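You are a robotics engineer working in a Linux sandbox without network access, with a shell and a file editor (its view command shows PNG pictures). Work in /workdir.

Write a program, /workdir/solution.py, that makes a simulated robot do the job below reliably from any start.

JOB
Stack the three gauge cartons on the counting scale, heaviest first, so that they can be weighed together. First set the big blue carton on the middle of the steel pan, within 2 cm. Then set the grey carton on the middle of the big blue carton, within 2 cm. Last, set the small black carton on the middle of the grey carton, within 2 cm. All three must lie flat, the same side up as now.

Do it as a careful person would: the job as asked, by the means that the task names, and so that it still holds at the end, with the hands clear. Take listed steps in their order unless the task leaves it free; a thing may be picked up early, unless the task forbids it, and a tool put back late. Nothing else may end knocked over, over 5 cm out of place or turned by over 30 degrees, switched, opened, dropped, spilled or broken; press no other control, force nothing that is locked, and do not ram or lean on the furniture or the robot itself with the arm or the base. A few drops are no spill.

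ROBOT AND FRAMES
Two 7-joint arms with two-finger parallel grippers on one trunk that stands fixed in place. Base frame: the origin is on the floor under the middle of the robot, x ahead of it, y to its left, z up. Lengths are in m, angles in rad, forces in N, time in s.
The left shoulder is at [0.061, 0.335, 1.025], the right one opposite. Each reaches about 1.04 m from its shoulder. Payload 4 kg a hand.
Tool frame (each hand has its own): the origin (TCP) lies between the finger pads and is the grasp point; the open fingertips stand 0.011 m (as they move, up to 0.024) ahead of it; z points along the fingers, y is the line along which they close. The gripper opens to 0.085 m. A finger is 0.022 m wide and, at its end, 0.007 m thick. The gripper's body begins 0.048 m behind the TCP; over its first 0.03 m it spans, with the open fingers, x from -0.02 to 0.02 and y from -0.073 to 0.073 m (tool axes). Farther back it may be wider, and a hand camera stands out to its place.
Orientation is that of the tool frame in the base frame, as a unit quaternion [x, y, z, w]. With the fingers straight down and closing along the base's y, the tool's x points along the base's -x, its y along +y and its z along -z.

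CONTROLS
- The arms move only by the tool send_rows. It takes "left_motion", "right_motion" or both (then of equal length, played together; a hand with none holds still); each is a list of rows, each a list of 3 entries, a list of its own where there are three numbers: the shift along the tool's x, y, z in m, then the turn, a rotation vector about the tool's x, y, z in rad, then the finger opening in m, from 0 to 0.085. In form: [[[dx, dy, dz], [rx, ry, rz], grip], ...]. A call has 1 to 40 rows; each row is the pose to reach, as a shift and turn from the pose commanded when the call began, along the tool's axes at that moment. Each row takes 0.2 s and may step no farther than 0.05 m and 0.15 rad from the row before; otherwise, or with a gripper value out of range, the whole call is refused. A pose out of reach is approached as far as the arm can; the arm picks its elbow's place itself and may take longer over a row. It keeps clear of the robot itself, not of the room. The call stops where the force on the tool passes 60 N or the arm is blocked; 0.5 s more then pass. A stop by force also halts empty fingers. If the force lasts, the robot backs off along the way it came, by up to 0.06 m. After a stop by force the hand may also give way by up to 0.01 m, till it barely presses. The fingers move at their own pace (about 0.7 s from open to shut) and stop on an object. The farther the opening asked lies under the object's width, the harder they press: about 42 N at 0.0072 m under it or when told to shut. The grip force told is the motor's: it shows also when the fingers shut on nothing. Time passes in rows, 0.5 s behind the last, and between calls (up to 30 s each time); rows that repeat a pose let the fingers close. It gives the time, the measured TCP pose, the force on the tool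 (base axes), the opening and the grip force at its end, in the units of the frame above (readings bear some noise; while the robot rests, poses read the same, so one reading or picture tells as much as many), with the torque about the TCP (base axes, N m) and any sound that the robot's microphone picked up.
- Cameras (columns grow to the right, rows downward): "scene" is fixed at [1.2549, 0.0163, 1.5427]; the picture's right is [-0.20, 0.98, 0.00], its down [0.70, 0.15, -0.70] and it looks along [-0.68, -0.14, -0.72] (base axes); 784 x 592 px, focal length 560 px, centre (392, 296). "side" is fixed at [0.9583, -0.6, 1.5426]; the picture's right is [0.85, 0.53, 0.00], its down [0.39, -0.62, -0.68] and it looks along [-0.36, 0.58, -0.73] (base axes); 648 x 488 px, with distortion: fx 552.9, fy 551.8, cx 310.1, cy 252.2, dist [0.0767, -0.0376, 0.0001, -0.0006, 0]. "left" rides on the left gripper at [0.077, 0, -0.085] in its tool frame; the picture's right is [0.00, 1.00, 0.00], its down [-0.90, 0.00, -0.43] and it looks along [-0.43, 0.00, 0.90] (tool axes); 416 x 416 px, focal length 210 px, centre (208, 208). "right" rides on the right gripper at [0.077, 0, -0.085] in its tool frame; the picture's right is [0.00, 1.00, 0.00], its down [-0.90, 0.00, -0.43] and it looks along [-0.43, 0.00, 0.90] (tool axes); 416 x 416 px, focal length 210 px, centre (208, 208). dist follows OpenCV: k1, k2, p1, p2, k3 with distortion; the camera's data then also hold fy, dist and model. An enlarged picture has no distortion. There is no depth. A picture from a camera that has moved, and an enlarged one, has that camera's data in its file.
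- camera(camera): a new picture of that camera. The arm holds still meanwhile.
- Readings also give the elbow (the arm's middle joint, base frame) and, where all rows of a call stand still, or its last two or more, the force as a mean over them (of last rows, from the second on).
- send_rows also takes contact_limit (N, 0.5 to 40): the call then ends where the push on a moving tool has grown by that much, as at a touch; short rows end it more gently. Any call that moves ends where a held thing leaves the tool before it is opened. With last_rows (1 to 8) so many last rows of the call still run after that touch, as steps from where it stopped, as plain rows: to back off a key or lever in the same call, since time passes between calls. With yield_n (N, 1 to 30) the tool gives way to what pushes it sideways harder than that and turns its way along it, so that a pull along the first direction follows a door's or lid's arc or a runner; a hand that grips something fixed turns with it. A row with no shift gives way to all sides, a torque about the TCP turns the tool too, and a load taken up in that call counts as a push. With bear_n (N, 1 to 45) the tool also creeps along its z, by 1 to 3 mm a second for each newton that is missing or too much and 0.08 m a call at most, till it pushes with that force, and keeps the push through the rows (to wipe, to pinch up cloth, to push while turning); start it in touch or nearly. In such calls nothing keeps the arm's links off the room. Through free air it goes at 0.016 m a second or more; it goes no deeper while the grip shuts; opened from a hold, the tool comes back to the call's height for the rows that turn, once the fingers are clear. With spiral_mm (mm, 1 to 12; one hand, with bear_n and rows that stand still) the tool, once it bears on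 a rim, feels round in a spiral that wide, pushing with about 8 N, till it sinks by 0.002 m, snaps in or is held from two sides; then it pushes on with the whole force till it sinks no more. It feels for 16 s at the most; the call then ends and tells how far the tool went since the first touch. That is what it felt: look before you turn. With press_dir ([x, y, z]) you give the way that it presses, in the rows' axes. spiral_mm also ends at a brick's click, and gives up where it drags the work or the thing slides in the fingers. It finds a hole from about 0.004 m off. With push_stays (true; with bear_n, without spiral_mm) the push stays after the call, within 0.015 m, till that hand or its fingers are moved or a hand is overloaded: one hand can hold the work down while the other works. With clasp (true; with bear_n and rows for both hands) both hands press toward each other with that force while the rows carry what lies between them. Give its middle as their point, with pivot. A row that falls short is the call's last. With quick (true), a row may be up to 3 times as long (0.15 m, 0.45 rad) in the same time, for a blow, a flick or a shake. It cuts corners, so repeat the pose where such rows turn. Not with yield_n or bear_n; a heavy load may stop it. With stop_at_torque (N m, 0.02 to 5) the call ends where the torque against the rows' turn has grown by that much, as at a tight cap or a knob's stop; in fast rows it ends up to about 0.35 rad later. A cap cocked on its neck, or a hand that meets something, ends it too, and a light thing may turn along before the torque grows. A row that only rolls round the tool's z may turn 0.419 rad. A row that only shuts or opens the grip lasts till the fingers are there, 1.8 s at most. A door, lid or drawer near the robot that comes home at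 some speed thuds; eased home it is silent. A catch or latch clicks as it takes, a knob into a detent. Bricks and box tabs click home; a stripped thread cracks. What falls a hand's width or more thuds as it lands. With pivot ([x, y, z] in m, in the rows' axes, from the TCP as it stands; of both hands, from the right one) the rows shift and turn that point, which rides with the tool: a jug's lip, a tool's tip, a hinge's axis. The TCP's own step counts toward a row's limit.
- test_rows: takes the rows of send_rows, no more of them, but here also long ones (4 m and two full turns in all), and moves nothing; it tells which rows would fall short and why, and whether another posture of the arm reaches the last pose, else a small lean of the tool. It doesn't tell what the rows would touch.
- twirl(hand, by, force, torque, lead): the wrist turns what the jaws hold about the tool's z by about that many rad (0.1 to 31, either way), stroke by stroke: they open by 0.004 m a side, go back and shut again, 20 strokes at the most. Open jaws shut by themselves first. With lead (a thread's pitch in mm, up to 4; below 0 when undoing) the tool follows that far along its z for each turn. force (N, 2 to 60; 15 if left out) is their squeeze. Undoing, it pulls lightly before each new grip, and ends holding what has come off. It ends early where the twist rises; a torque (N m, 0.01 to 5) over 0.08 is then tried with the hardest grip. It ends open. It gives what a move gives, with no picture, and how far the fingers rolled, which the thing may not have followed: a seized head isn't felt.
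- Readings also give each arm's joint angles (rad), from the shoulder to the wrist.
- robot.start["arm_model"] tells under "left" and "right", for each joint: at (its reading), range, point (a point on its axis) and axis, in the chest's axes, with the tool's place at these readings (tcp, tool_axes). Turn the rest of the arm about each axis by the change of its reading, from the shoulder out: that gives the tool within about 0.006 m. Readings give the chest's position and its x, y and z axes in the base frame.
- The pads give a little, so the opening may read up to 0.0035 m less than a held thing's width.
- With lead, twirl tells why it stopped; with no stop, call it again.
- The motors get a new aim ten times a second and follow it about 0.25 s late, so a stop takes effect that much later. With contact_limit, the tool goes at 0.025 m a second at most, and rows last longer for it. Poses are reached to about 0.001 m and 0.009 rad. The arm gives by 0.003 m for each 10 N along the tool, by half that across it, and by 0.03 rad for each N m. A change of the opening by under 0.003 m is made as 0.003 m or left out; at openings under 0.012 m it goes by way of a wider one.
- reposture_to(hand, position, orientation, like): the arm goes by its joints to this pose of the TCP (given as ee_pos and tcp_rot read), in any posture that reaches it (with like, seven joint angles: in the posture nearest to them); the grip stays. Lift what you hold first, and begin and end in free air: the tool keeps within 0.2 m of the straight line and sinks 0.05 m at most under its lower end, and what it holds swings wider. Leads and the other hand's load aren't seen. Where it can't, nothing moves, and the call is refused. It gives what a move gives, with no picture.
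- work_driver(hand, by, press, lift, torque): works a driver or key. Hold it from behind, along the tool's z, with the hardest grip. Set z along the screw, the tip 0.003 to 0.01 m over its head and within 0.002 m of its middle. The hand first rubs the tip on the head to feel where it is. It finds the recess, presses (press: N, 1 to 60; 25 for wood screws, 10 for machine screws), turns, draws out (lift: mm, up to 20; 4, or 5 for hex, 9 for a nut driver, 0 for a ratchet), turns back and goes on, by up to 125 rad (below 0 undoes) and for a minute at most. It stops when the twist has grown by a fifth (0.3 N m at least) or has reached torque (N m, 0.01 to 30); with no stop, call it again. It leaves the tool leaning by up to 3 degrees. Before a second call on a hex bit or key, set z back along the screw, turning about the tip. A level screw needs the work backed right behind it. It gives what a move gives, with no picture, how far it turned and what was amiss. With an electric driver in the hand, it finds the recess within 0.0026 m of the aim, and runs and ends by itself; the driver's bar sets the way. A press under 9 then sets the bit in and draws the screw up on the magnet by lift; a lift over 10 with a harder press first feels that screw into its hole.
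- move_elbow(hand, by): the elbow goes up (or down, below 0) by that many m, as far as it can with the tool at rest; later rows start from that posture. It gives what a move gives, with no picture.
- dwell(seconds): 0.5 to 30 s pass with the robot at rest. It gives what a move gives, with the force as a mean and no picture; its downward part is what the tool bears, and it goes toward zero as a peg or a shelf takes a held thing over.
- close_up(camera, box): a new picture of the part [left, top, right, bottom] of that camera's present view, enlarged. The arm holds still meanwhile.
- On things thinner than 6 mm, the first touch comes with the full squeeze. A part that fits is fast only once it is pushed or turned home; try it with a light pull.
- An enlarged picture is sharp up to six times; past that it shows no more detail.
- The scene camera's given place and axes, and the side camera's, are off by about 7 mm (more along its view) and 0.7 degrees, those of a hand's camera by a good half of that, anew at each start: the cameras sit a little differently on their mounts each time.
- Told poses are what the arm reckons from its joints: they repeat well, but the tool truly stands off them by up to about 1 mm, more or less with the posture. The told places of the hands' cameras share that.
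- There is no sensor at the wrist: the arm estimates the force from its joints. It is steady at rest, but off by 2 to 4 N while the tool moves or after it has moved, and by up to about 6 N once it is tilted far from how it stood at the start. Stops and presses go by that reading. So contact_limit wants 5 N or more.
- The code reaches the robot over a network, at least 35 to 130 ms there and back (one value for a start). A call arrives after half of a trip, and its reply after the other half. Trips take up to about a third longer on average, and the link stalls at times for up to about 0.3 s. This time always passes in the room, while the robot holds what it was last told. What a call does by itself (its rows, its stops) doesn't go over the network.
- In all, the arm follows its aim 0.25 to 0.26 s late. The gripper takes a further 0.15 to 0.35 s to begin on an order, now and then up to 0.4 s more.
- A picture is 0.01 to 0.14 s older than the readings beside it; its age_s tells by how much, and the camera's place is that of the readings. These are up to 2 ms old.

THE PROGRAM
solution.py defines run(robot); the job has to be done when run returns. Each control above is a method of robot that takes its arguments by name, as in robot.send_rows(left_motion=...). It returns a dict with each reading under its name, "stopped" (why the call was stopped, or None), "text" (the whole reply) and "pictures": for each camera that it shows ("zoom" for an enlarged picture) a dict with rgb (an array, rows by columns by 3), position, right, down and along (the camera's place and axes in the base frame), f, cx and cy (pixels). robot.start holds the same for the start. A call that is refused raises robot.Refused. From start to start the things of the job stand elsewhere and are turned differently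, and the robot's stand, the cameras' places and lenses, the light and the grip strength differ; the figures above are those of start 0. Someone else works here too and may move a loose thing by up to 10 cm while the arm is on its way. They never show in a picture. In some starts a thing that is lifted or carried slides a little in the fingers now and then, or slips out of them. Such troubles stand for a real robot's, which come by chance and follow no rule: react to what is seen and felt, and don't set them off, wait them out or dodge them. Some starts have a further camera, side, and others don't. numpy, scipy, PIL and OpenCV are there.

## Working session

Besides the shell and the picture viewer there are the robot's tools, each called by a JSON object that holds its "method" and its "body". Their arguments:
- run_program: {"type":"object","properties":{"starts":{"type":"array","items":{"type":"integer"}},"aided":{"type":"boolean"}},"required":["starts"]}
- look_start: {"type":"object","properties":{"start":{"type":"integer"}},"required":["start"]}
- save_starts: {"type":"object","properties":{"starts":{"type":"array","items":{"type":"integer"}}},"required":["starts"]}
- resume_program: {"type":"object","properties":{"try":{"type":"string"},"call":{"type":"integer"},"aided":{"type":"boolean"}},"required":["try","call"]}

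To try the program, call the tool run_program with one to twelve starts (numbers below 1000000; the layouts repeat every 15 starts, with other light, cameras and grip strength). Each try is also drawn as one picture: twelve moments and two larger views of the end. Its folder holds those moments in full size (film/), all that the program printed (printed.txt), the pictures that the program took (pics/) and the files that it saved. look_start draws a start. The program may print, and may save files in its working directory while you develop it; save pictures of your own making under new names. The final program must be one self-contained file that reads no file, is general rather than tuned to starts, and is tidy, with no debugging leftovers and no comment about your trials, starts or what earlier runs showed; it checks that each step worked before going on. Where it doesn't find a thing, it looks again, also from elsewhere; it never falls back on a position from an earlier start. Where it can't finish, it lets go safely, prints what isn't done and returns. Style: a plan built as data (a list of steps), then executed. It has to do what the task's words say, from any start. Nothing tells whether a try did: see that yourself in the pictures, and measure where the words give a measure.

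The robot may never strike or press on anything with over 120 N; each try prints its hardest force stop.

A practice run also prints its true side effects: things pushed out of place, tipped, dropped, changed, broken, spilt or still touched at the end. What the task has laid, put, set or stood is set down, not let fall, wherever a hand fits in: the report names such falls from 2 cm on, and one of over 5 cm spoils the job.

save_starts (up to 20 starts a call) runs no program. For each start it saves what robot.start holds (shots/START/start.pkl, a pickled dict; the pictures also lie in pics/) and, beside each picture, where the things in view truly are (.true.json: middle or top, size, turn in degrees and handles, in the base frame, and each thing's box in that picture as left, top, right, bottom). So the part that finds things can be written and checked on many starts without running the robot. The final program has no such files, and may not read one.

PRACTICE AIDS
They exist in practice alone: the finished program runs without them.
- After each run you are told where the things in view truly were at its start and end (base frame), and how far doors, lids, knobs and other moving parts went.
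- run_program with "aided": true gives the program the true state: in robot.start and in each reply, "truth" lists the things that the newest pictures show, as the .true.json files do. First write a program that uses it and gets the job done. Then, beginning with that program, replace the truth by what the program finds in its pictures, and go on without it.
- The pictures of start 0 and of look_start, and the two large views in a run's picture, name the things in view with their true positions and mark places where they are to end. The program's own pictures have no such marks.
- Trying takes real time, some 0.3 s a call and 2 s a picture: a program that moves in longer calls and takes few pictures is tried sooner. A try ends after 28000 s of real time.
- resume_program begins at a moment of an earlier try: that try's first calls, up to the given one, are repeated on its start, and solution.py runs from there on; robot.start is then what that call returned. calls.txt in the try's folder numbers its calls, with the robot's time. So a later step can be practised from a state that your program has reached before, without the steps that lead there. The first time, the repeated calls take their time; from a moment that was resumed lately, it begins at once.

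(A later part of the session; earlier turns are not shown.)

```bash
cd /workdir; cat src/f_job.py
```

```text
# ----------------------------------------------------------------------------------- job

TOLERANCE = 0.012       # from the middle; leaves room for the cameras' error within the 2 cm
SQUEEZE = 0.005         # how far under a carton's width the fingers are asked to close
GOOD_GRASP = 1.3        # worth under which a carton is first brought into the open
DRAG_OPENING = 0.02
HIGH_VIEWS = ((-0.12, -35, 40, 0.42), (-0.12, 35, 40, 0.42))
LOW_VIEWS = ((-0.2, 30, 25, 0.3), (-0.12, 35, 45, 0.3), (-0.15, 0, 60, 0.3), (-0.12, -40, 45, 0.3),
             (-0.2, -30, 25, 0.3), (-0.15, 0, 25, 0.3), (-0.16, 0, 40, 0.24))


class Job:
    """The robot's skills, and what it knows while it uses them."""

    def __init__(self, robot):
        self.robot, self.readings = robot, dict(robot.start)
        self.arms = [Arm(robot, side, self.readings) for side in ("left", "right")]
        self.fixed = {name: Camera(0.006, 0.009) for name in ("scene", "side")
                      if name in robot.start["pictures"]}
        self.arm = None         # the one at work; the other is parked
        self.scene = None
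        self.held = None        # the carton in the hand, with its pose in the tool frame
        self.failed = []        # tool poses of grasps that did not work
        self.eased = set()      # cartons that have been brought into the open

    # Moving

    def rest_pose(self, arm):
        place = arm.shoulder + (0.24, 0.115 * np.sign(arm.shoulder[1]), 0.125)
        return shifted(arm.pose, place - arm.pose[:3, 3])

    def park(self, arm):
        if arm is self.arm and self.scene:
            self.rise()
            arm.reposture(tool_pose(self.rest_pose(arm)[:3, 3], 0, 0.1))
        else:
            arm.follow([no_lower_than(arm.pose, arm.shoulder[2] + 0.125), self.rest_pose(arm)])
        if arm is self.arm:
            self.arm = None

    def use(self, arm):
        if self.arm not in (None, arm):
            self.park(self.arm)
        self.arm = arm
        if arm.camera.bench is None:
            views = self.circle(self.scene.scale.pose, HIGH_VIEWS + LOW_VIEWS)
            calibrate(arm.camera, views)
            self.scene.bench.learn_tones(views, self.scene.things())

    def high_over(self, pose):
        """A pose in reach, near the given one and high enough to change posture at."""
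        floor = self.scene.scale.middle[2] + 0.27 if self.scene else self.arm.shoulder[2] + 0.1
        pose = no_lower_than(pose, floor)
        heading = self.arm.heading_to(pose[:3, 3])
        shifts = sorted(np.arange(-0.3, 0.21, 0.02), key=abs)
        near = np.array([shifted(pose, s * np.array([np.cos(heading), np.sin(heading), 0])) for s in shifts])
        return near[np.minimum(self.arm.slack(near), 0.03).argmax()]

    def rise(self):
        self.arm.follow([raised(self.arm.pose, 0.04), self.high_over(raised(self.arm.pose, 0.04))])

    def route(self, goal):
        """Waypoints to a pose: up, across with room to spare, and down."""
        start = self.arm.pose
        if not self.scene:
            return [goal]
        points = hand_skin(np.eye(4), max(self.arm.opening, self.arm.width))
        if self.held:
            points = np.concatenate([points, self.held.skin])
        for floor in np.arange(min(start[2, 3], goal[2, 3]), self.scene.bench.height + 0.6, 0.015):
            ends = [no_lower_than(start, floor), no_lower_than(goal, floor)]
            clouds = (apply(pose, points) for pose in ends[:1] + line(*ends, 0.02, 0.1))
            if all(cloud[:, 2].min() > self.scene.bench.height + 0.035
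                   and self.scene.clearance(cloud) > 0.018 for cloud in clouds):
                return ends + [goal]
        raise Setback("there is no clear way for the hand")

    def travel(self, goal, fresh_posture=False):
        way = self.route(goal)
        if fresh_posture or not self.arm.can_follow(way):
            self.rise()
            self.arm.reposture(self.high_over(goal))
            way = self.route(goal)
        self.arm.move(way)

    def feel_down(self, pose, pace):
        """Go down toward a pose till something is met; returns the height still missing."""
        arm = self.arm
        for _ in range(4):
            height = arm.pose[2, 3]
            stopped = arm.follow([pose], pace, contact_limit=6)
            if not stopped or height - arm.pose[2, 3] < 0.0015 or arm.pose[2, 3] - pose[2, 3] < 0.002:
                break
        return arm.pose[2, 3] - pose[2, 3]

    # Looking

    def overview(self):
        parts = [part for arm in self.arms for part in arm.parts] + self.load()
        return [View(camera, self.robot.camera(camera=name)["pictures"][name], parts)
                for name, camera in self.fixed.items()]

    def load(self):
        return [self.held.at(self.arm.pose @ self.held.pose)] if self.held else []

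    def circle(self, scale_pose, plan):
        """Hand pictures of the scale, each planned as (place along it, turn, tilt, distance)."""
        views = []
        for y, turn, tilt, distance in plan:
            heading = yaw_of(scale_pose) + np.radians(90 + turn)
            pose = self.arm.viewpoint(apply(scale_pose, (0, y, 0)), heading, np.radians(tilt), distance)
            self.travel(pose, fresh_posture=(y, turn, tilt, distance) == HIGH_VIEWS[0])
            views.append(self.arm.look())
        return views

    def wide_views(self):
        """Pictures to find the scale in: from the fixed cameras, then from each hand in turn."""
        yield from self.overview()
        for arm, heading in itertools.product(self.arms, turns(45, 45)):
            if self.arm not in (None, arm):
                self.park(self.arm)
            self.arm = arm
            place = arm.shoulder + (0.5 * np.cos(heading), 0.5 * np.sin(heading), 0.2)
            arm.reposture(tool_pose(place, heading, 0.9))
            yield arm.look()

    def survey(self):
        """Find the scale, calibrate the cameras on it, and map the cartons and the bench."""
        for arm in self.arms:
            self.park(arm)
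        middle = np.mean([arm.shoulder for arm in self.arms], axis=0)
        for view in self.wide_views():
            likeness, pose = locate_scale([view], middle + (0.6, 0, 0), 0.8, 0.007,
                                          middle[2] + np.arange(-0.28, 0.03, 0.04))
            if likeness > 0.45 and self.inspect(pose):
                return
        raise Setback("the scale was not found")

    def inspect(self, pose):
        """Measure the scale at a guessed pose with the nearer hand; False if it is not there."""
        arm = min(self.arms, key=lambda a: np.linalg.norm(a.shoulder - apply(pose, (0, -0.5, 0))))
        if self.arm not in (None, arm):
            self.park(self.arm)
        self.arm = arm
        views = self.circle(pose, HIGH_VIEWS)
        likeness, pose = locate_scale(views, pose[:3, 3], 0.18, 0.005,
                                      pose[2, 3] + np.arange(-0.12, 0.13, 0.02))
        if likeness < 0.45:
            return False
        views += self.circle(pose, LOW_VIEWS)
        calibrate(arm.camera, views)
        scale = Thing("scale", SCALE, pose)
        if fit(scale, (0.01, 0.01, 0.01, 0.0003, 0.0003, 0.03), views, (0.014, 0.008, 0.004, 0.003)) < 0.6:
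            return False
        scene = Scene(scale)
        scene.bench.learn_tones(views, [scale])
        for name in CARTONS:
            for view in views[:2]:
                for guess in scene.guesses(name, [view])[:1]:
                    carton = name not in scene.cartons and scene.seek(name, view, guess[:3, 3], 0.05)
                    if carton:
                        scene.cartons[name] = carton
        scene.bench.update(views, scene.things())
        self.scene = scene
        return True

    def fixed_views(self):
        views = self.overview()
        for view in views:
            if view.camera.bench is None:
                self.scene.align(view)
                self.scene.bench.learn_tones([view], self.scene.things())
        return [view for view in views if view.camera.bench is not None]

    def look_at(self, pose, distance=0.24):
        """A hand picture of a carton's place, taken along its length from the arm's side."""
        radial = self.arm.heading_to(pose[:3, 3])
        heading = radial + wrap(2 * (yaw_of(pose) + np.pi / 2 - radial)) / 2
        self.travel(self.arm.viewpoint(pose[:3, 3], heading, 0.7, distance))
        return self.arm.look()

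    def places_to_look(self, name):
        scene = self.scene
        if name in scene.cartons:
            yield scene.cartons.pop(name).pose
        self.rise()
        yield from scene.guesses(name, self.fixed_views())[:3]
        for x, y in ((0, -0.3), (0, 0), (0.22, -0.3), (-0.2, -0.3), (-0.2, 0), (0.24, 0)):
            view = self.look_at(scene.scale.pose @ frame((x, y, -0.04)), 0.4)
            yield from scene.guesses(name, [view])[:1]

    def find(self, name):
        """Measure a carton from close by, and with it whatever lies round it."""
        scene = self.scene
        for place in self.places_to_look(name):
            view = self.look_at(place)
            carton = scene.measure(name, view, place) or scene.seek(name, view, place[:3, 3], 0.14)
            if carton and apart(carton.pose, place) > 0.03:
                view = self.look_at(carton.pose)
                carton = scene.measure(name, view, carton.pose)
            if carton:
                scene.cartons[name] = carton
                for other in CARTONS:
                    if other in scene.cartons and other != name:
                        scene.track(other, view)
                scene.bench.update([view], scene.things())
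                return carton
        raise Setback(f"the {name} carton was not found")

    # Handling

    def take(self, carton, goals):
        """Take a carton up and return the goal that suits the grasp.

        Where there is no good grasp, the carton is only brought into the open: returns None.
        """
        arms = [(arm, 0 if arm is self.arm else 1.5) for arm in self.arms]
        least = -np.inf if carton.name in self.eased else GOOD_GRASP
        grasp = plan_grasp(self.scene, carton, goals, arms, self.failed, least)
        if grasp:
            self.pick(carton, grasp)
            return grasp.goal
        self.eased.add(carton.name)
        spare = spare_goals(self.scene, carton)
        grasp = plan_grasp(self.scene, carton, spare, arms, self.failed, GOOD_GRASP)
        drag = None if grasp else plan_drag(self.scene, carton, self.arm, DRAG_OPENING)
        if drag:
            self.drag(carton, *drag)
            return None
        grasp = grasp or plan_grasp(self.scene, carton, spare, arms, self.failed, -np.inf)
        if not grasp:
            raise Setback(f"the fingers have no room at the {carton.name} carton")
        self.pick(carton, grasp)
        self.put_down(grasp.goal)
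        return None

    def pick(self, carton, grasp):
        scene, name = self.scene, carton.name
        self.use(grasp.arm)
        arm, tool = self.arm, carton.pose @ grasp.local
        arm.opening = grasp.opening
        for fresh_posture in (False, True, None):
            if fresh_posture is None:
                self.failed.append(tool)
                raise Setback(f"the arm cannot carry the {name} carton with this grasp")
            self.travel(tool @ frame(tool[:3, :3].T @ carton.pose[:3, 2] * 0.045), fresh_posture)
            end = grasp.goal @ grasp.local
            if arm.can_follow([tool, no_lower_than(tool, end[2, 3] + HOVER), raised(end, HOVER), end]):
                break
        carton = self.still_there(carton, 0.005)
        tool = carton.pose @ grasp.local
        arm.move([shifted(tool, carton.pose[:3, 2] * 0.04)])
        if self.feel_down(tool, 0.005) > 0.003:
            self.failed.append(tool)
            raise Setback(f"the fingers met something beside the {name} carton")
        carton = self.still_there(carton, 0.005)
        arm.grip(carton.shape.width - SQUEEZE)
        if abs(arm.width - carton.shape.width) > 0.004 or arm.read("grasp_force") < 5:
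            self.failed.append(tool)
            raise Setback(f"the fingers did not get hold of the {name} carton")
        self.held = scene.cartons.pop(name).at(inverse(arm.pose) @ carton.pose)
        out = shifted(raised(arm.pose, FLOAT), grasp.way_out)
        arm.move([raised(arm.pose, FLOAT), out, raised(out, 0.03)], 0.01)
        arm.move([no_lower_than(arm.pose, end[2, 3] + HOVER)], 0.02)

    def still_there(self, carton, within):
        view = self.arm.look()
        seen = self.scene.measure(carton.name, view, carton.pose, strict=False)
        if not seen or apart(seen.pose, carton.pose) > within:
            raise Setback(f"the {carton.name} carton is no longer where it was")
        self.scene.cartons[carton.name] = seen
        return seen

    def check_hold(self):
        """Look how the held carton sits in the fingers; returns the picture."""
        arm, (carton,) = self.arm, self.load()
        if arm.width < carton.shape.width - 0.004 or arm.read("grasp_force") < 3:
            raise Setback(f"the {carton.name} carton has slipped out")
        view = arm.look()
        seen = self.scene.measure_held(carton, view, arm.pose @ frame((0, 0, 0.008)))
        if seen:
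            shift, turn = step_between(carton.pose, seen.pose)
            slide = frame((0, shift[1], shift[2] * (abs(shift[2]) > 0.004)),
                          (turn[0] * (abs(turn[0]) > 0.06), 0, 0))
            self.held = self.held.at(self.held.pose @ slide)
        view.blockers += self.load()
        return view

    def tool_for(self, goal):
        """The tool pose that puts the held carton at a goal, as level as the arm's reach allows."""
        tool = goal @ inverse(self.held.pose)
        swung = np.array([goal @ frame(turn=(swing, 0, 0)) @ inverse(goal) @ tool
                          for swing in sorted(turns(2, 30), key=abs)])
        return swung[np.minimum(self.arm.slack(swung, HOVER), 0.001).argmax()]

    def put_down(self, goal):
        arm, name = self.arm, self.held.name
        for _ in range(2):
            self.travel(raised(self.tool_for(goal), HOVER))
            self.check_hold()
            if arm.is_at(raised(self.tool_for(goal), HOVER), 0.004):
                break
        tool = self.tool_for(goal)
        arm.move([raised(tool, 0.012)], 0.005)
        missing = self.feel_down(raised(tool, -0.008), 0.0015)
        if not 0.001 < missing < 0.022:
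            raise Setback(f"the {name} carton did not meet its support at the right height")
        self.release()

    def release(self):
        arm, (carton,) = self.arm, self.load()
        arm.grip(carton.shape.width + 0.012)
        self.scene.cartons[carton.name] = carton.at(level(carton.middle, yaw_of(carton.pose)))
        self.held = None
        arm.follow([shifted(arm.pose, (0, 0, 0.045) - 0.03 * arm.pose[:3, 2] * (1, 1, 0))], 0.015)
        arm.opening = OPEN

    def set_aside(self, name):
        carton = self.find(name)
        goal = self.take(carton, spare_goals(self.scene, carton))
        if self.held:
            self.put_down(goal)

    def drag(self, carton, tool, shift):
        arm = self.arm
        arm.opening = DRAG_OPENING
        self.travel(raised(tool, 0.04))
        arm.move([raised(tool, 0.01)], 0.01)
        if not 0.001 < self.feel_down(raised(tool, -0.008), 0.0015) < 0.014:
            raise Setback(f"the fingertips missed the {carton.name} carton")
        arm.follow([shifted(arm.pose, shift)], 0.005, bear_n=8, press_dir=list(-arm.pose[2, :3]))
        self.scene.cartons[carton.name] = carton.at(shifted(carton.pose, shift))
        arm.follow([raised(arm.pose, 0.05)], 0.015)
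        arm.opening = OPEN

    def recover(self):
        """After a setback: set down what is still held, and get the hand up into free air."""
        arm = self.arm
        if self.held and arm.width > self.held.shape.width - 0.004 and arm.read("grasp_force") > 3:
            goals = spare_goals(self.scene, self.held)
            ease = [min(arm.slack(goal @ inverse(self.held.pose)), 0.02) * 100 - cost for goal, cost in goals]
            self.put_down(goals[int(np.argmax(ease))][0])
        elif self.held:
            (carton,), self.held = self.load(), None
            below = self.scene.bench.height + carton.shape.height
            self.scene.cartons[carton.name] = carton.at(level((*carton.middle[:2], below), yaw_of(carton.pose)))
            arm.follow([raised(arm.pose, 0.05)], 0.015)
        elif arm:
            arm.grip(max(arm.opening, arm.width + 0.008) if arm.read("grasp_force") > 3 else arm.opening)
            arm.follow([raised(arm.pose, 0.05)], 0.015)
        if arm:
            arm.opening = OPEN

    # The steps of the plan, and their checks

    def thing(self, name):
        return self.scene.scale if name == "scale" else self.scene.cartons.get(name)

    def lies_on(self, name, support, within=TOLERANCE):
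        upper, lower = self.thing(name), self.thing(support)
        return bool(upper and lower and apart(upper.pose, lower.pose) < within
                    and abs(upper.middle[2] - upper.shape.height - lower.middle[2]) < 0.008
                    and lean_of(upper.pose) < 0.1)

    def cover_of(self, thing, without):
        """The name of the highest carton that lies over the middle of a thing, if any."""
        over = [carton for carton in self.scene.cartons.values()
                if carton.name != without and carton.middle[2] > thing.middle[2] + 0.01
                and carton.distance(np.append(thing.middle[:2], carton.middle[2])) < 0.045]
        return max(over, key=lambda carton: carton.middle[2]).name if over else None

    def stack(self, name, support):
        """Work toward a carton lying on the middle of its support."""
        self.use(self.arm or self.arms[1])
        known = self.thing(name)
        cover = known and self.cover_of(known, name)
        if cover and self.lies_on(cover, name, 0.07):
            return self.set_aside(cover)
        carton = self.find(name)
        if self.lies_on(name, support) or not self.thing(support):
            return None
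        cover = self.cover_of(self.thing(support), name)
        if cover:
            return self.set_aside(cover)
        base = self.thing(support)
        goal = self.take(carton, stack_goals(carton.shape, base))
        if self.held:
            if support != "scale":
                self.check_support(base, goal)
            self.put_down(goal)
            self.find(name)
        return None

    def check_support(self, base, goal):
        """On the way to a goal, look whether its support still lies there."""
        scene, end = self.scene, raised(self.tool_for(goal), HOVER + 0.015)
        back = (self.arm.pose[:3, 3] - end[:3, 3]) * (1, 1, 0)
        self.travel(shifted(end, back * min(0.17 / (np.linalg.norm(back) + 1e-6), 1)))
        view = self.check_hold()
        if scene.shown_share(base, view) < 0.6:
            view = max(self.fixed_views(), key=lambda v: scene.shown_share(base, v), default=view)
        scene.track(base.name, view)
        now = scene.cartons.get(base.name)
        if not now or apart(now.pose, base.pose) > 0.008:
            raise Setback(f"the {base.name} carton has been moved")

    def is_surveyed(self):
        return self.scene is not None

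    def withdraw(self):
        self.park(self.arm)

    def is_withdrawn(self):
        return self.arm is None


# ---------------------------------------------------------------------------------- plan

@dataclass(frozen=True)
class Step:
    what: str
    do: object
    is_done: object
    arguments: tuple = ()
    tries: int = 3


PLAN = [
    Step("find the scale and the cartons", Job.survey, Job.is_surveyed),
    Step("set the blue carton on the middle of the pan", Job.stack, Job.lies_on, ("blue", "scale"), 10),
    Step("set the grey carton on the blue one", Job.stack, Job.lies_on, ("grey", "blue"), 10),
    Step("set the black carton on the grey one", Job.stack, Job.lies_on, ("black", "grey"), 10),
    Step("take the hands clear", Job.withdraw, Job.is_withdrawn),
]


def run(robot):
    """Always work on the first step that does not hold, so that what comes undone is redone."""
    job, tries = Job(robot), dict.fromkeys(PLAN, 0)
    while True:
        step = next((step for step in PLAN if not step.is_done(job, *step.arguments)), None)
        if step is None or tries[step] == step.tries:
            break
        tries[step] += 1
        try:
            step.do(job, *step.arguments)
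        except Setback as setback:
            print(f"{step.what}: {setback}")
            job.recover()
    print("done" if step is None else f"not done: {step.what}")
```

```bash
cd /workdir; cat src/b_vision.py
```

```text
# -------------------------------------------------------------------------------- vision

def tones(rgb):
    """Brightness and two hues; exposure and colour cast only add a constant to each."""
    red, green, blue = np.moveaxis(np.log(np.asarray(rgb, np.float32) + 20), -1, 0)
    return np.stack([(red + green + blue) / 3, 2.5 * (red + blue - 2 * green),
                     1.2 * (blue - red)], -1)


def sample(image, pixels):
    grid = (pixels.reshape(-1, pixels.shape[-2], 2) - 0.5).astype(np.float32)
    values = cv2.remap(image, grid, None, cv2.INTER_LINEAR, borderMode=cv2.BORDER_REPLICATE)
    return values.reshape(pixels.shape[:-1] + image.shape[2:])


class Camera:
    """What the program works out about a camera: its mount's error and the bench's tones."""

    def __init__(self, shift, turn):
        self.doubt = np.repeat([shift, turn], 3)
        self.error = np.zeros(6)
        self.bench = None


class View:
    """One picture, with the parts of the robot that may stand in its way."""

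    def __init__(self, camera, picture, blockers):
        self.camera, self.picture, self.blockers = camera, picture, blockers
        self.tones = tones(picture["rgb"])
        self.told = frame(picture["position"])
        self.told[:3, :3] = np.column_stack([picture[axis] for axis in ("right", "down", "along")])

    @property
    def pose(self):
        return self.told @ frame(self.camera.error[:3], self.camera.error[3:])

    def project(self, points):
        local = apply(inverse(self.pose), points)
        x, y = np.moveaxis(local[..., :2] / np.maximum(local[..., 2:], 0.01), -1, 0)
        picture = self.picture
        if picture.get("dist") is not None:
            k1, k2, p1, p2, k3 = picture["dist"]
            r = np.minimum(x * x + y * y, 1.0)
            gain = 1 + r * (k1 + r * (k2 + r * k3))
            x, y = (x * gain + 2 * p1 * x * y + p2 * (r + 2 * x * x),
                    y * gain + 2 * p2 * x * y + p1 * (r + 2 * y * y))
        return np.stack([picture["f"] * x + picture["cx"],
                         picture.get("fy", picture["f"]) * y + picture["cy"]], -1)

    def pixels_per_metre(self, points):
        return self.picture["f"] / np.maximum(apply(inverse(self.pose), points)[..., 2], 0.01)

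    def shows(self, points, others=()):
        """Which points lie in the picture, not behind the robot or one of the other things."""
        pixels = self.project(points)
        shown = ((pixels > 3) & (pixels < np.array(self.tones.shape[1::-1]) - 3)).all(-1)
        eye = self.pose[:3, 3]
        toward = eye - points
        nearer = points + 0.004 * toward / np.linalg.norm(toward, axis=-1, keepdims=True)
        for thing in list(others) + self.blockers:
            shown[shown] = ~thing.hides(eye, nearer[shown], 0.001)
        return shown

    def rectified(self, plane, cells, cell, others=()):
        """The picture laid on a square of a plane: its tones, and where they are valid."""
        points = plane_points(plane, cells, cell)
        blur = max(0.4 * cell * self.pixels_per_metre(plane[:3, 3]), 0.5)
        image = cv2.GaussianBlur(self.tones, (0, 0), min(blur, 4))
        return sample(image, self.project(points)), self.shows(points, others)


def plane_points(plane, cells, cell):
    along = np.arange(-cells, cells + 1) * cell
    x, y = np.meshgrid(along, along)
    return apply(plane, np.stack([x, y, 0 * x], -1))


@lru_cache(maxsize=2048)
def template(shape, cell, yaw):
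    """The top of a shape, turned by yaw: its tones against the bench's, and their weights."""
    x0, x1, y0, y1, card = shape.patches[0]
    fine, cells = 3, int(np.ceil(np.hypot(x1, y1) / cell))
    points = plane_points(level((0, 0, 0), -yaw), cells * fine + 1, cell / fine)
    x, y = points[..., 0], points[..., 1]
    weight = ((abs(x) < x1) & (abs(y) < y1)).astype(np.float32)
    colour = np.full(points.shape, card, np.float32)
    for x0, x1, y0, y1, paint in shape.patches:
        colour[(x > x0) & (x < x1) & (y > y0) & (y < y1)] = paint
    image = cv2.GaussianBlur(tones(colour) - tones(BENCH_COLOUR), (0, 0), 0.5 * fine)
    return image[1::fine, 1::fine], cv2.blur(weight, (fine, fine))[1::fine, 1::fine]


def match(view, shape, plane, span, cell, yaws, others=(), bench=None):
    """Likeness (up to 1) of a shape's top to a picture, for every yaw and place on a plane.

    Pattern and contrast always count; given the bench's tones, the overall colour does too.
    """
    reach = len(template(shape, cell, 0.0)[1]) // 2
    cells = int(round(span / cell))
    image, valid = view.rectified(plane, cells + reach, cell, others)
    image -= image.mean((0, 1)) if bench is None else bench
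    size = (fft.next_fast_len(len(image), True),) * 2

    def spectra(values, weight):
        layers = [*np.moveaxis(values, -1, 0), (values ** 2).sum(-1), np.ones_like(weight)]
        return fft.rfft2(np.array(layers, np.float32) * weight, size)

    seen = spectra(image, valid.astype(np.float32))
    scores = []
    for yaw in yaws:
        values, weight = template(shape, cell, float(yaw))
        model = spectra(values, weight).conj()
        products = [seen * model[4], seen[4] * model[:4], (seen[:3] * model[:3]).sum(0)[None]]
        sums = fft.irfft2(np.concatenate(products), size)[:, :2 * cells + 1, :2 * cells + 1]
        count = np.maximum(sums[4], 1)
        mean = sums / count
        spread_seen = np.maximum(mean[3] - (mean[:3] ** 2).sum(0), 1e-4)
        spread_model = np.maximum(mean[8] - (mean[5:8] ** 2).sum(0), 0.002)
        likeness = (mean[9] - (mean[:3] * mean[5:8]).sum(0)) / np.sqrt(spread_seen * spread_model)
        likeness *= np.exp(-(np.log(spread_seen / spread_model) / 3.5) ** 2)
        if bench is not None:
            likeness *= np.exp(-((mean[:3] - mean[5:8]) ** 2).sum(0) / 0.5 ** 2)
        scores.append(likeness * np.clip((count / weight.sum() - 0.15) / 0.4, 0, 1))
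    return np.array(scores)


def match_edges(view, shape, plane, span, cell, yaws):
    """Like match, by the shape's edges alone: for things whose look changes with the light."""
    pieces = edge_pieces(shape.edges)[0]
    points = pieces.reshape(-1, 3)
    along = np.repeat(pieces[:, -1] - pieces[:, 0], 5, axis=0)
    normal = np.exp(2j * np.arctan2(along[:, 0], -along[:, 1]))
    cells, reach = int(round(span / cell)), int(np.linalg.norm(points, axis=1).max() / cell) + 1
    size = (fft.next_fast_len(2 * (cells + reach) + 1),) * 2
    fields = {}
    for z in set(points[:, 2]):
        image, valid = view.rectified(raised(plane, z), cells + reach, cell)
        rise_y, rise_x = np.gradient(image[..., 0])
        rise = (rise_x + 1j * rise_y) ** 2
        field = ndimage.gaussian_filter(valid * rise / (abs(rise) + 0.03 ** 2), 0.5)
        fields[z] = fft.fft2(field.astype(np.complex64), size)
    scores = []
    for yaw in yaws:
        column, row, _ = np.round(apply(level((0, 0, 0), yaw), points) / cell + reach).astype(int).T
        total = 0
        for z, field in fields.items():
            model, here = np.zeros(size, np.complex64), points[:, 2] == z
            np.add.at(model, (row[here], column[here]), normal[here] * np.exp(2j * yaw))
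            total = total + field * fft.fft2(model).conj()
        scores.append(fft.ifft2(total).real[:2 * cells + 1, :2 * cells + 1] / len(points))
    return np.array(scores)


def peaks(scores, plane, cell, yaws, count, spacing):
    """The best (likeness, pose) pairs of a score table, at least spacing apart."""
    best, turn = scores.max(0), scores.argmax(0)
    cells = len(best) // 2
    rows, columns = np.nonzero(best == ndimage.maximum_filter(best, 2 * int(spacing / cell) + 1))
    order = np.argsort(-best[rows, columns])[:count]
    return [(float(best[r, c]),
             plane @ level(((c - cells) * cell, (r - cells) * cell, 0), yaws[turn[r, c]]))
            for r, c in zip(rows[order], columns[order])]


@lru_cache(maxsize=None)
def edge_pieces(edges):
    """Edges cut into short pieces: five points along each, and its brighter side."""
    points, sides = [], []
    for start, end, side in edges:
        count = int(np.ceil(np.linalg.norm(np.subtract(end, start)) / 0.016))
        along = (np.arange(5 * count) + 0.5) / (5 * count)
        points.append((start + along[:, None] * np.subtract(end, start)).reshape(count, 5, 3))
        sides += [side] * count
    return np.concatenate(points), np.array(sides)


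class Marks:
    """Where a picture shows the edges of a thing, sought within a radius of its present pose."""

    def __init__(self, view, thing, radius, others):
        self.view, self.thing = view, thing
        local, sides = edge_pieces(thing.shape.edges)
        points = apply(thing.pose, local)
        shown = view.shows(points, others).all(1)
        local, sides, points = local[shown], sides[shown], points[shown]
        self.points = local[:, 2]
        if not len(local):
            return
        pixels = view.project(points)
        along = pixels[:, -1] - pixels[:, 0]
        along /= np.linalg.norm(along, axis=1, keepdims=True) + 1e-9
        self.normals = np.column_stack([along[:, 1], -along[:, 0]])
        scale = view.pixels_per_metre(points[:, 2])
        reach = np.maximum(radius * scale, 1.5)[:, None]
        steps = int(2 * reach.max()) + 4
        offsets = np.arange(-steps, steps + 1) / 2
        across = pixels[:, :, None] + offsets[:, None] * self.normals[:, None, None]
        profile = np.median(sample(view.tones, across), axis=1)
        slope = ndimage.gaussian_filter1d(profile, 1.5, axis=1, order=1) * 2
        contrast = np.sqrt((slope ** 2 * (1, 0.25, 0.25)).sum(-1))
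        contrast *= (sides[:, None] * slope[..., 0] >= 0)
        crest = (contrast >= np.roll(contrast, 1, 1)) & (contrast > np.roll(contrast, -1, 1))
        worth = np.sqrt(contrast) * np.exp(-(offsets / reach) ** 2) * crest * (abs(offsets) <= reach)
        rows, best = np.arange(len(local)), np.clip(worth.argmax(1), 1, len(offsets) - 2)
        before, top, after = (contrast[rows, best + k] for k in (-1, 0, 1))
        fine = np.clip((before - after) / np.minimum(2 * (before + after - 2 * top), -1e-9), -1, 1)
        self.places = (pixels[:, 2] * self.normals).sum(1) + offsets[best] + fine / 2
        self.tolerance = np.hypot(0.4, max(0.0006, radius / 6) * scale)
        self.weight = np.clip((top - 0.01) / 0.04, 0, 1) * (worth.max(1) > 0)

    def misfit(self):
        pixels = self.view.project(apply(self.thing.pose, self.points))
        return ((pixels * self.normals).sum(1) - self.places) / self.tolerance


def fit(thing, doubt, views, radii, others=(), camera=None):
    """Move a thing, or else correct a camera, till the thing's edges lie on those in the pictures.

    doubt is how far each of the six values may be off. Returns the share of the edges in view
    that were found.
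    """
    start, values, marks = thing.pose, np.zeros(6) if camera is None else camera.error / doubt, []

    def residuals(trial):
        step = trial * doubt
        if camera is None:
            thing.pose = start @ frame(step[:3], step[3:])
        else:
            camera.error = step
        misfits = [m.weight * np.arcsinh(m.misfit() / 0.8) for m in marks]
        return np.concatenate([0.6 * np.sign(m) * np.minimum(abs(m), 1.5 + 0.1 * abs(m))
                               for m in misfits] + [trial])

    for radius in radii:
        marks = [m for m in (Marks(v, thing, radius, others) for v in views) if len(m.points)]
        values = least_squares(residuals, values, max_nfev=12).x
        residuals(values)
    found = [(abs(m.misfit()) < 2) & (m.weight > 0.3) for m in marks]
    return float(np.concatenate(found).mean()) if found else 0.0


def calibrate(camera, views):
    """Correct a hand camera's mount so that its rays to the same features meet."""
    detector, features = cv2.SIFT_create(contrastThreshold=0.02, enable_precise_upscale=True), []
    for view in views:
        picture = view.picture
        grey = cv2.cvtColor(np.asarray(picture["rgb"], np.uint8), cv2.COLOR_RGB2GRAY)
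        spots, looks = detector.detectAndCompute(grey, None)
        if len(spots) > 10:
            pixels = np.array([spot.pt for spot in spots]) + 0.5 - (picture["cx"], picture["cy"])
            features.append((view, np.column_stack([pixels / picture["f"], np.ones(len(spots))]), looks))

    def meeting(view, rays, other_view, other_rays):
        one, other = view.pose, other_view.pose
        rays, other_rays = rays @ one[:3, :3].T, other_rays @ other[:3, :3].T
        base, normal = other[:3, 3] - one[:3, 3], np.cross(rays, other_rays)
        spread = np.linalg.norm(normal, axis=1) + 1e-9
        depth = (np.cross(base, other_rays) * normal).sum(1) / spread ** 2
        return normal @ base / spread, depth, spread

    pairs = []
    for (view, rays, looks), (other_view, other_rays, other_looks) in itertools.combinations(features, 2):
        same = [best for best, second in cv2.BFMatcher().knnMatch(looks, other_looks, k=2)
                if best.distance < 0.7 * second.distance]
        ones, others = rays[[m.queryIdx for m in same]], other_rays[[m.trainIdx for m in same]]
        gap, depth, spread = meeting(view, ones, other_view, others)
        sound = (abs(gap) < 0.01) & (depth > 0.15) & (depth < 0.7) & (spread > 0.1)
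        pairs.append((0.002 * depth[sound], (view, ones[sound], other_view, others[sound])))

    def residuals(trial):
        camera.error = trial * camera.doubt
        return np.concatenate([meeting(*pair)[0] / noise for noise, pair in pairs] + [trial])

    residuals(least_squares(residuals, camera.error / camera.doubt, loss="cauchy").x)
```

```bash
cd /workdir; cat src/d_scene.py; cat x_dbg.py; cat rep.py; cat build.sh dbg.sh
```

```text
# --------------------------------------------------------------------------------- scene

def locate_scale(views, centre, span, cell, heights):
    """The (likeness, pose) of the scale that suits all the views best."""
    yaws, found = turns(3), []
    for z in heights:
        plane = level((*centre[:2], z), 0)
        scores = np.mean([match_edges(view, SCALE, plane, span, cell, yaws) for view in views], 0)
        found += peaks(scores, plane, cell, yaws, 1, span)
    return max(found, key=lambda sight: sight[0])


class Bench:
    """A map of the bench round the scale: how far it goes, and what unknown things lie on it."""
    CELL, CELLS, CLUTTER_HEIGHT = 0.0025, 200, 0.023

    def __init__(self, scale):
        self.plane = scale.pose @ frame((0, -0.15, -SCALE.height))
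        self.height = self.plane[2, 3]
        self.points = plane_points(self.plane, self.CELLS, self.CELL)
        self.near_scale = scale.distance(self.points) < 0.12
        self.strangeness = np.full(self.near_scale.shape, np.inf)
        self.to_edge = self.to_clutter = None

    def learn_tones(self, views, things):
        seen = [view.rectified(self.plane, self.CELLS, self.CELL, things) for view in views]
        near = np.concatenate([image[valid & self.near_scale] for image, valid in seen])
        if len(near) > 500:
            views[0].camera.bench = np.median(near, axis=0)

    def update(self, views, things):
        """Where one of the views shows bare bench, nothing lies; what none shows stays as it was."""
        fresh = np.full(self.near_scale.shape, np.inf)
        for view in views:
            image, valid = view.rectified(self.plane, self.CELLS, self.CELL, things)
            bright, pink, blue = np.moveaxis(cv2.blur(image, (3, 3)) - view.camera.bench, -1, 0)
            odd = np.maximum(pink - 0.1 * bright - 0.7 * np.minimum(blue + 0.02, 0), blue - 0.15)
            valid = ndimage.binary_erosion(valid, iterations=2)
            fresh[valid] = np.minimum(fresh, odd)[valid]
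        self.strangeness = np.where(np.isfinite(fresh), fresh, self.strangeness)
        for thing in things:
            self.strangeness[thing.distance(self.points) < 0.004] = np.inf
        if self.to_edge is None:
            self.outline_bench()
        clutter = np.isfinite(self.strangeness) & (self.strangeness > 0.11) & (self.to_edge > 0.008)
        clutter = ndimage.binary_fill_holes(ndimage.binary_opening(clutter, np.ones((4, 4))))
        self.to_clutter = self.CELL * np.maximum(ndimage.distance_transform_edt(~clutter) - 0.5, 0)

    def outline_bench(self):
        parts, _ = ndimage.label(ndimage.binary_opening(self.strangeness < 0.07, np.ones((7, 7))))
        bare = np.isin(parts, np.unique(parts[self.near_scale & (parts > 0)]))
        inside = np.zeros(bare.shape, np.uint8)
        if bare.any():
            cv2.fillConvexPoly(inside, cv2.convexHull(np.argwhere(bare.T).astype(np.int32)), 1)
        self.to_edge = self.CELL * ndimage.distance_transform_edt(inside)

    def at(self, table, points):
        cells = apply(inverse(self.plane), points)[:, 1::-1] / self.CELL + self.CELLS
        return table[tuple(np.clip(np.round(cells).astype(int), 0, 2 * self.CELLS).T)]

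    def distance(self, points):
        above = np.maximum(points[:, 2] - self.height - self.CLUTTER_HEIGHT, 0)
        return np.hypot(self.at(self.to_clutter, points), above)


class Scene:
    """Where the scale and the cartons are, as far as the pictures have shown it."""

    def __init__(self, scale):
        self.scale, self.bench, self.cartons = scale, Bench(scale), {}

    def things(self, without=None):
        return [self.scale] + [carton for name, carton in self.cartons.items() if name != without]

    def clearance(self, points, without=None):
        """Least distance of some points from the scale, the cartons and unknown things."""
        points = points[points[:, 2] < self.scale.middle[2] + 0.15]
        return min(thing.distance(points).min(initial=0.1)
                   for thing in self.things(without) + [self.bench])

    def align(self, view):
        """Correct a fixed camera's mount by how it shows the scale."""
        yaws, pose = turns(2, 2), self.scale.pose
        (_, seen), = peaks(match_edges(view, SCALE, pose, 0.04, 0.003, yaws), pose, 0.003, yaws, 1, 0.05)
        view.camera.error[:3] += (pose[:3, 3] - seen[:3, 3]) @ view.told[:3, :3]
        fit(self.scale, view.camera.doubt, [view], (0.008, 0.005, 0.003, 0.003), camera=view.camera)

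    def sightings(self, name, view, centre, span, bottoms, count=1):
        """The best (likeness, pose) pairs for a carton that lies at one of the given heights."""
        shape, yaws, found = CARTONS[name], turns(7.5), []
        for bottom in bottoms:
            plane = level((*centre[:2], bottom + shape.height), 0)
            scores = match(view, shape, plane, span, 0.003, yaws, self.things(name), view.camera.bench)
            found += peaks(scores, plane, 0.003, yaws, count, 0.04)
        return sorted(found, key=lambda sight: -sight[0])[:count]

    def guesses(self, name, views):
        """Likely poses of a carton anywhere round the scale, the best first."""
        bottoms = (self.bench.height, self.scale.middle[2] + 0.03)
        found = [sight for view in views
                 for sight in self.sightings(name, view, self.bench.plane[:3, 3], 0.5, bottoms, 4)]
        poses = []
        for likeness, pose in sorted(found, key=lambda sight: -sight[0]):
            if likeness > 0.4 and all(apart(pose, other) > 0.06 for other in poses):
                poses.append(pose)
        return poses

    def resting_heights(self, name):
        return [self.bench.height] + [thing.middle[2] for thing in self.things(name)]

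    def measure(self, name, view, guess, span=0.012, strict=True):
        """The carton near a guessed pose, measured by its edges, or None if it is not there."""
        shape, others, yaws = CARTONS[name], self.things(name), turns(2.5, 10)
        scores = match(view, shape, guess, span, 0.0015, yaws, others)
        (likeness, pose), = peaks(scores, guess, 0.0015, yaws, 1, span)
        carton, views = Thing(name, shape, pose), [view]
        share = fit(carton, (0.004, 0.004, 0.008, 0.1, 0.1, 0.05), views, (0.005, 0.003, 0.002), others)
        bottom = carton.middle[2] - shape.height
        rest = min(self.resting_heights(name), key=lambda z: abs(z - bottom))
        if abs(rest - bottom) < 0.007 and lean_of(carton.pose) < 0.13:
            carton.pose = level(carton.middle + (0, 0, rest - bottom), yaw_of(carton.pose))
            fit(carton, (0.004, 0.004, 0.0003, 0.001, 0.001, 0.05), views, (0.004, 0.002), others)
        self.last = (likeness, share)
        return carton if likeness > (0.45 if strict else 0.25) and share > 0.6 else None

    def seek(self, name, view, centre, span):
        """Like measure, where the carton may have any turn and lie at any height."""
        top = max(self.resting_heights(name))
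        bottoms = np.arange(self.bench.height, top + 0.01, SCALE.height / 5)
        (likeness, pose), = self.sightings(name, view, centre, span, bottoms)
        return self.measure(name, view, pose) if likeness > 0.45 else None

    def measure_held(self, carton, view, pivot):
        """A held carton's pose; it may have slid in the fingers and swung about the pivot."""
        found = []
        for swing, sink in itertools.product(turns(6, 30), (0, 0.006, 0.012)):
            plane = raised(pivot @ frame(turn=(0, swing, 0)) @ inverse(pivot) @ carton.pose, -sink)
            scores = match(view, carton.shape, plane, 0.03, 0.0015, [0.0])
            found += peaks(scores, plane, 0.0015, [0.0], 1, 0.03)
        likeness, pose = max(found, key=lambda sight: sight[0])
        seen = carton.at(pose)
        share = fit(seen, (0.002, 0.004, 0.004, 0.08, 0.01, 0.02), [view], (0.004, 0.003, 0.002))
        self.last = (likeness, share)
        return seen if likeness > 0.3 and share > 0.6 else None

    def shown_share(self, carton, view):
        x0, x1, y0, y1, _ = carton.shape.patches[0]
        top = np.stack(np.meshgrid(np.linspace(x0, x1, 6), np.linspace(y0, y1, 10), [0]), -1)
        return view.shows(apply(carton.pose, top.reshape(-1, 3)), self.things(carton.name)).mean()

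    def track(self, name, view):
        """Bring a known carton's pose up to date if the view shows it; forget it if it is gone."""
        known = self.cartons[name]
        if self.shown_share(known, view) > 0.6:
            seen = self.measure(name, view, known.pose) or self.seek(name, view, known.middle, 0.12)
            if seen:
                self.cartons[name] = seen
            else:
                del self.cartons[name]


# ---- development wrapper
import pickle, time, traceback
_run=run
def run(robot):
    LOG=[]; out=open('dbg.txt','w'); TR={}; np.set_printoptions(precision=1,suppress=True,linewidth=200); J=[]
    def say(*a): print(*a,file=out,flush=True)
    def upd(r):
        for t in r.get('truth') or []:
            if t['name']=='gauge carton': h=min(t['size']); TR['blue' if h>.04 else 'grey' if h>.026 else 'black']=t
    def terr(c):
        t=TR.get(c.name)
        if not t: return ''
        mid=apply(c.pose,(0,-.004 if c.name=='blue' else 0,-c.shape.height/2)); return f" err{(mid-t['centre'])@c.pose[:3,:3]*1000} tilt {t.get('tilt')}/{np.degrees(lean_of(c.pose)):.0f}"
    class R:
        Refused=robot.Refused; start=robot.start
        def __getattr__(s,n):
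            def f(**k):
                r=getattr(robot,n)(**k); upd(r); job=J[0]
                if n=='camera':
                    LOG.append(dict(camera=k['camera'],pic=r['pictures'][k['camera']],truth=r.get('truth'),reading={a:b for a,b in job.readings.items() if a not in('pictures','truth','arm_model')})); say(f'    pic#{len(LOG)-1}',k['camera'])
                elif n=='test_rows':
                    if 'every row' not in r['text']: say('    TEST',r['text'])
                else:
                    h=k.get('hand') or ('left' if 'left_motion' in k else 'right')
                    if r['stopped'] or n!='send_rows' or len(k)>1 or r[h+'_grasp_force']>3:
                        say('   ',n[:4],h[0],f"t{r['t']:.0f}",np.array(r[h+'_ee_pos'])*1000,'w',r[h+'_width'],'g',r[h+'_grasp_force'],'f',r[h+'_force'],(r['stopped'] or '')[:90],*[(a,b) for a,b in r.items() if 'sound' in a or 'heard' in a])
                return r
            return f
    def spy(cls,n,show):
        o=getattr(cls,n)
        def f(self,*a,**k):
            try: r=o(self,*a,**k)
            except Setback as e: say(f'  !{n}: {e}'); raise
            s=show(self,a,r)
            if s is not None: say(' ',n,s)
            return r
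        setattr(cls,n,f); return cls,n,o
    def pre(cls,n,show):
        o=getattr(cls,n)
        def f(self,*a,**k): say(n.upper(),show(self,a),f'cpu{time.process_time()-c0:.0f}'); return o(self,*a,**k)
        setattr(cls,n,f); return cls,n,o
    c0=time.process_time()
    m=lambda s,a,r:f"{getattr(a[0],'name',a[0])} {np.array(s.last)*100} "+(f"{r.middle*1000} yaw{np.degrees(yaw_of(r.pose)):.0f}{terr(r)}" if r else 'NONE')
    undo=[spy(Job,'__init__',lambda s,a,r:J.append(s)),spy(Scene,'measure',m),spy(Scene,'measure_held',lambda s,a,r:m(s,a,r)+(f" slide{np.r_[step_between(a[0].pose,r.pose)[0]*1000,np.degrees(step_between(a[0].pose,r.pose)[1])]}" if r else '')),
      spy(Job,'inspect',lambda s,a,r:f'{r} {s.scene and s.scene.scale.middle*1000} {s.arm.camera.error*1000}'),spy(Job,'feel_down',lambda s,a,r:f'{r*1000:.1f}'),
      pre(Job,'pick',lambda s,a:f"{a[0].name} {a[1].arm.side} tilt{np.degrees(np.arctan2(a[1].local[1,2],-a[1].local[2,2])):.0f} {a[1].local[:3,3]*1000} open{a[1].opening:.3f} out{a[1].way_out*1000} goal{a[1].goal[:3,3]*1000}"),
      pre(Job,'find',lambda s,a:a[0]),pre(Job,'drag',lambda s,a:f'{a[0].name} {a[2]*1000}'),pre(Job,'put_down',lambda s,a:a[0][:3,3]*1000),pre(Job,'recover',lambda s,a:''),pre(Job,'park',lambda s,a:a[0].side)]
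    upd(robot.start)
    try: _run(R())
    finally:
        for cls,n,o in undo: setattr(cls,n,o)
        say('END cpu',time.process_time()-c0); pickle.dump(LOG,open('log.pkl','wb'))
        if J and J[0].scene: pickle.dump(J[0].scene.bench.strangeness.astype(np.float16),open('bench.pkl','wb'))
import sys,glob,re
for d in sorted(glob.glob(f'/workdir/runs/{sys.argv[1]}_*'),key=lambda d:int(d.split('start')[-1])):
    L=open(d+'/dbg.txt').read().splitlines(); print('==',d.split('/')[-1],L[-1])
    for l in L:
        s=l.strip(); m=re.search(r'slide\[(.*)\]',s)
        big=m and max(abs(float(v)) for v in m.group(1).split())>float(sys.argv[2] if len(sys.argv)>2 else 7)
        if s.startswith(('!','TEST','DRAG')) or 'NONE' in s or big or 'left the tool' in s and s.startswith('send') or s.startswith('PICK') and len(sys.argv)>3: print('  ',s[:170])
cat /workdir/src/[a-y]_*.py > /workdir/sol.py
cd /workdir; sh build.sh; cat sol.py x_dbg.py > solution.py; python -c "import solution"
```

```bash
cd /workdir; tail -25 runs/007_start7/dbg.txt | cut -c1-330; echo; tail -25 runs/007_start9/dbg.txt | cut -c1-330; ls runs/007_start7
```

```text
    pic#9 right
    pic#10 right
  measure blue [83.2 82.6] [625.9  50.5 855.8] yaw-45 err[ 1.9  0.1 11.7] tilt 0/4
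  measure grey [81. 90.] [663.  -69.9 834.7] yaw-45 err[1.3 2.9 0.7] tilt 0/0
  measure black [83.7 78.1] [ 794.  -235.7  818.7] yaw-44 err[0.6 3.7 0.7] tilt 0/0
  inspect True [919.4  99.4 888.7] [-1.1 -4.8 -1.9 -3.3 -8.2 -2. ]
FIND blue cpu24
    pic#11 right
  measure blue [81.7 93.5] [622.6  50.9 851.9] yaw-45 err[-2.5 -1.4  7.5] tilt 0/7
PICK blue right tilt60 [ 0.  -2.7  2.7] open0.085 out[0. 0. 0.] goal[919.4  99.4 933.7] cpu24
    pic#12 right
  measure blue [76.8 93.3] [623.8  51.2 851.3] yaw-46 err[-0.3 -2.9  7.2] tilt 0/9
    send r t69 [621.6  49.4 854.4] w 0.0851 g 0.2 f [0.5, 0.2, -0.6] 
  feel_down 0.1
    pic#13 right
  measure blue [75.9 96.9] [624.6  51.8 845.7] yaw-46 err[1.9 2.  1.2] tilt 0/0
    send r t72 [621.9  49.2 854.8] w 0.0699 g 20.9 f [-0.8, -0.2, -0.3] 
    send r t73 [621.2  49.9 888.7] w 0.0696 g 20.9 f [0.1, 0.0, -5.7] 
    send r t75 [621.   50.5 960.8] w 0.0696 g 21.0 f [-0.6, 0.2, -6.9] 
PUT_DOWN [919.4  99.4 933.7] cpu25
    send r t78 [914.7  96.2 942.6] w 0.0699 g 21.2 f [0.4, 0.5, -4.0] 
RECOVER  cpu25
PUT_DOWN [563.1 -12.9 845.7] cpu25
    send r t82 [563.4 -14.8 896.7] w 0.0699 g 20.8 f [0.5, 0.8, -5.0] 
END cpu 24.745983973

  measure grey [83. 87.] [ 697.9 -166.6  834.3] yaw-46 err[-2.5  0.9  0.3] tilt 0/0
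  measure black [85.1 76.9] [ 743.8 -213.6  818.4] yaw-46 err[-1.8  1.5  0.4] tilt 0/0
  inspect True [847.9  98.3 888.4] [-2.   0.7  3.1 -5.1  1.  -2.2]
FIND blue cpu24
    pic#11 right
  measure blue [84.1 91.3] [521.2  25.6 845.4] yaw-45 err[0.5 0.1 0.9] tilt 0/0
PICK blue right tilt44 [ 0.  -1.5 -5.6] open0.085 out[0. 0. 0.] goal[847.9  98.3 933.4] cpu25
    pic#12 right
  measure blue [79.4 91.2] [520.8  27.3 845.4] yaw-47 err[-1.2  1.   0.9] tilt 0/0
    send r t74 [519.8  26.8 840.3] w 0.0852 g 0.0 f [0.2, -0.4, 3.7] 
  feel_down 0.5
    pic#13 right
  measure blue [74.4 96.7] [521.4  26.3 845.3] yaw-45 err[0.  0.7 0.8] tilt 0/0
    send r t75 [519.8  26.4 840.6] w 0.0699 g 19.0 f [1.0, -1.3, 5.1] 
    send r t77 [520.1  26.7 874.1] w 0.0696 g 18.1 f [-1.4, 0.9, -2.7] 
    send r t78 [520.3  27.  952.9] w 0.0696 g 18.2 f [-0.9, 1.4, -3.2] 
PUT_DOWN [847.9  98.3 933.4] cpu25
    send r t82 [845.9  97.6 952.5] w 0.0696 g 17.9 f [-1.2, -0.6, -2.6] 
    pic#14 right
  measure_held blue [ 75.4 100. ] [846.1  97.8 945.7] yaw-46 err[ 0.2  1.8 -3.2] tilt 4/5 slide[ -1.1  -0.8 -11.5   5.   -0.   -0.9]
    send r t85 [847.   98.3 956.8] w 0.0696 g 18.2 f [0.1, -0.8, -0.1] 
RECOVER  cpu27
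PUT_DOWN [508.5 -29.2 845.3] cpu27
    send r t89 [509.  -27.4 882.1] w 0.0696 g 17.6 f [0.5, -0.2, -1.5] 
END cpu 26.731375273
bench.pkl
calls.txt
dbg.txt
film
film.png
log.pkl
pics
printed.txt
solution.py
```

```bash
cd /workdir; tail -14 runs/007_start7/calls.txt | cut -c1-700; echo; tail -14 runs/007_start9/calls.txt | cut -c1-700; cat runs/007_start9/printed.txt | tail -30
```

```text
36 63.7 s test_rows
37 65.5 s send_rows
38 65.6 s test_rows
39 65.7 s camera
40 66.8 s send_rows
41 69.0 s send_rows
42 69.1 s camera
43 71.5 s send_rows
44 73.3 s send_rows
45 74.7 s send_rows
46 74.8 s test_rows
47 78.0 s send_rows
48 78.1 s test_rows
49 82.5 s send_rows

39 70.3 s camera
40 71.2 s send_rows
41 73.6 s send_rows
42 73.7 s camera
43 75.1 s send_rows
44 76.9 s send_rows
45 78.5 s send_rows
46 78.6 s test_rows
47 82.0 s send_rows
48 82.1 s camera
49 83.4 s test_rows
50 84.7 s send_rows
51 84.9 s test_rows
52 89.2 s send_rows

Traceback (most recent call last):
  File "solution.py", line 1473, in run
    try: _run(R())
         ~~~~^^^^^
  File "solution.py", line 1421, in run
    job.recover()
    ~~~~~~~~~~~^^
  File "solution.py", line 1464, in f
    def f(self,*a,**k): say(n.upper(),show(self,a),f'cpu{time.process_time()-c0:.0f}'); return o(self,*a,**k)
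                                                                                               ~^^^^^^^^^^^^^
  File "solution.py", line 1314, in recover
    self.put_down(goals[int(np.argmax(ease))][0])
    ~~~~~~~~~~~~~^^^^^^^^^^^^^^^^^^^^^^^^^^^^^^^^
  File "solution.py", line 1464, in f
    def f(self,*a,**k): say(n.upper(),show(self,a),f'cpu{time.process_time()-c0:.0f}'); return o(self,*a,**k)
                                                                                               ~^^^^^^^^^^^^^
  File "solution.py", line 1271, in put_down
    self.travel(raised(self.tool_for(goal), HOVER))
    ~~~~~~~~~~~^^^^^^^^^^^^^^^^^^^^^^^^^^^^^^^^^^^^
  File "solution.py", line 1056, in travel
    self.arm.move(way)
    ~~~~~~~~~~~~~^^^^^
  File "solution.py", line 656, in move
    raise Setback(f"the {self.side} arm did not arrive ({stopped or 'out of reach'})")
<run_path>.Setback: the right arm did not arrive (out of reach)
```

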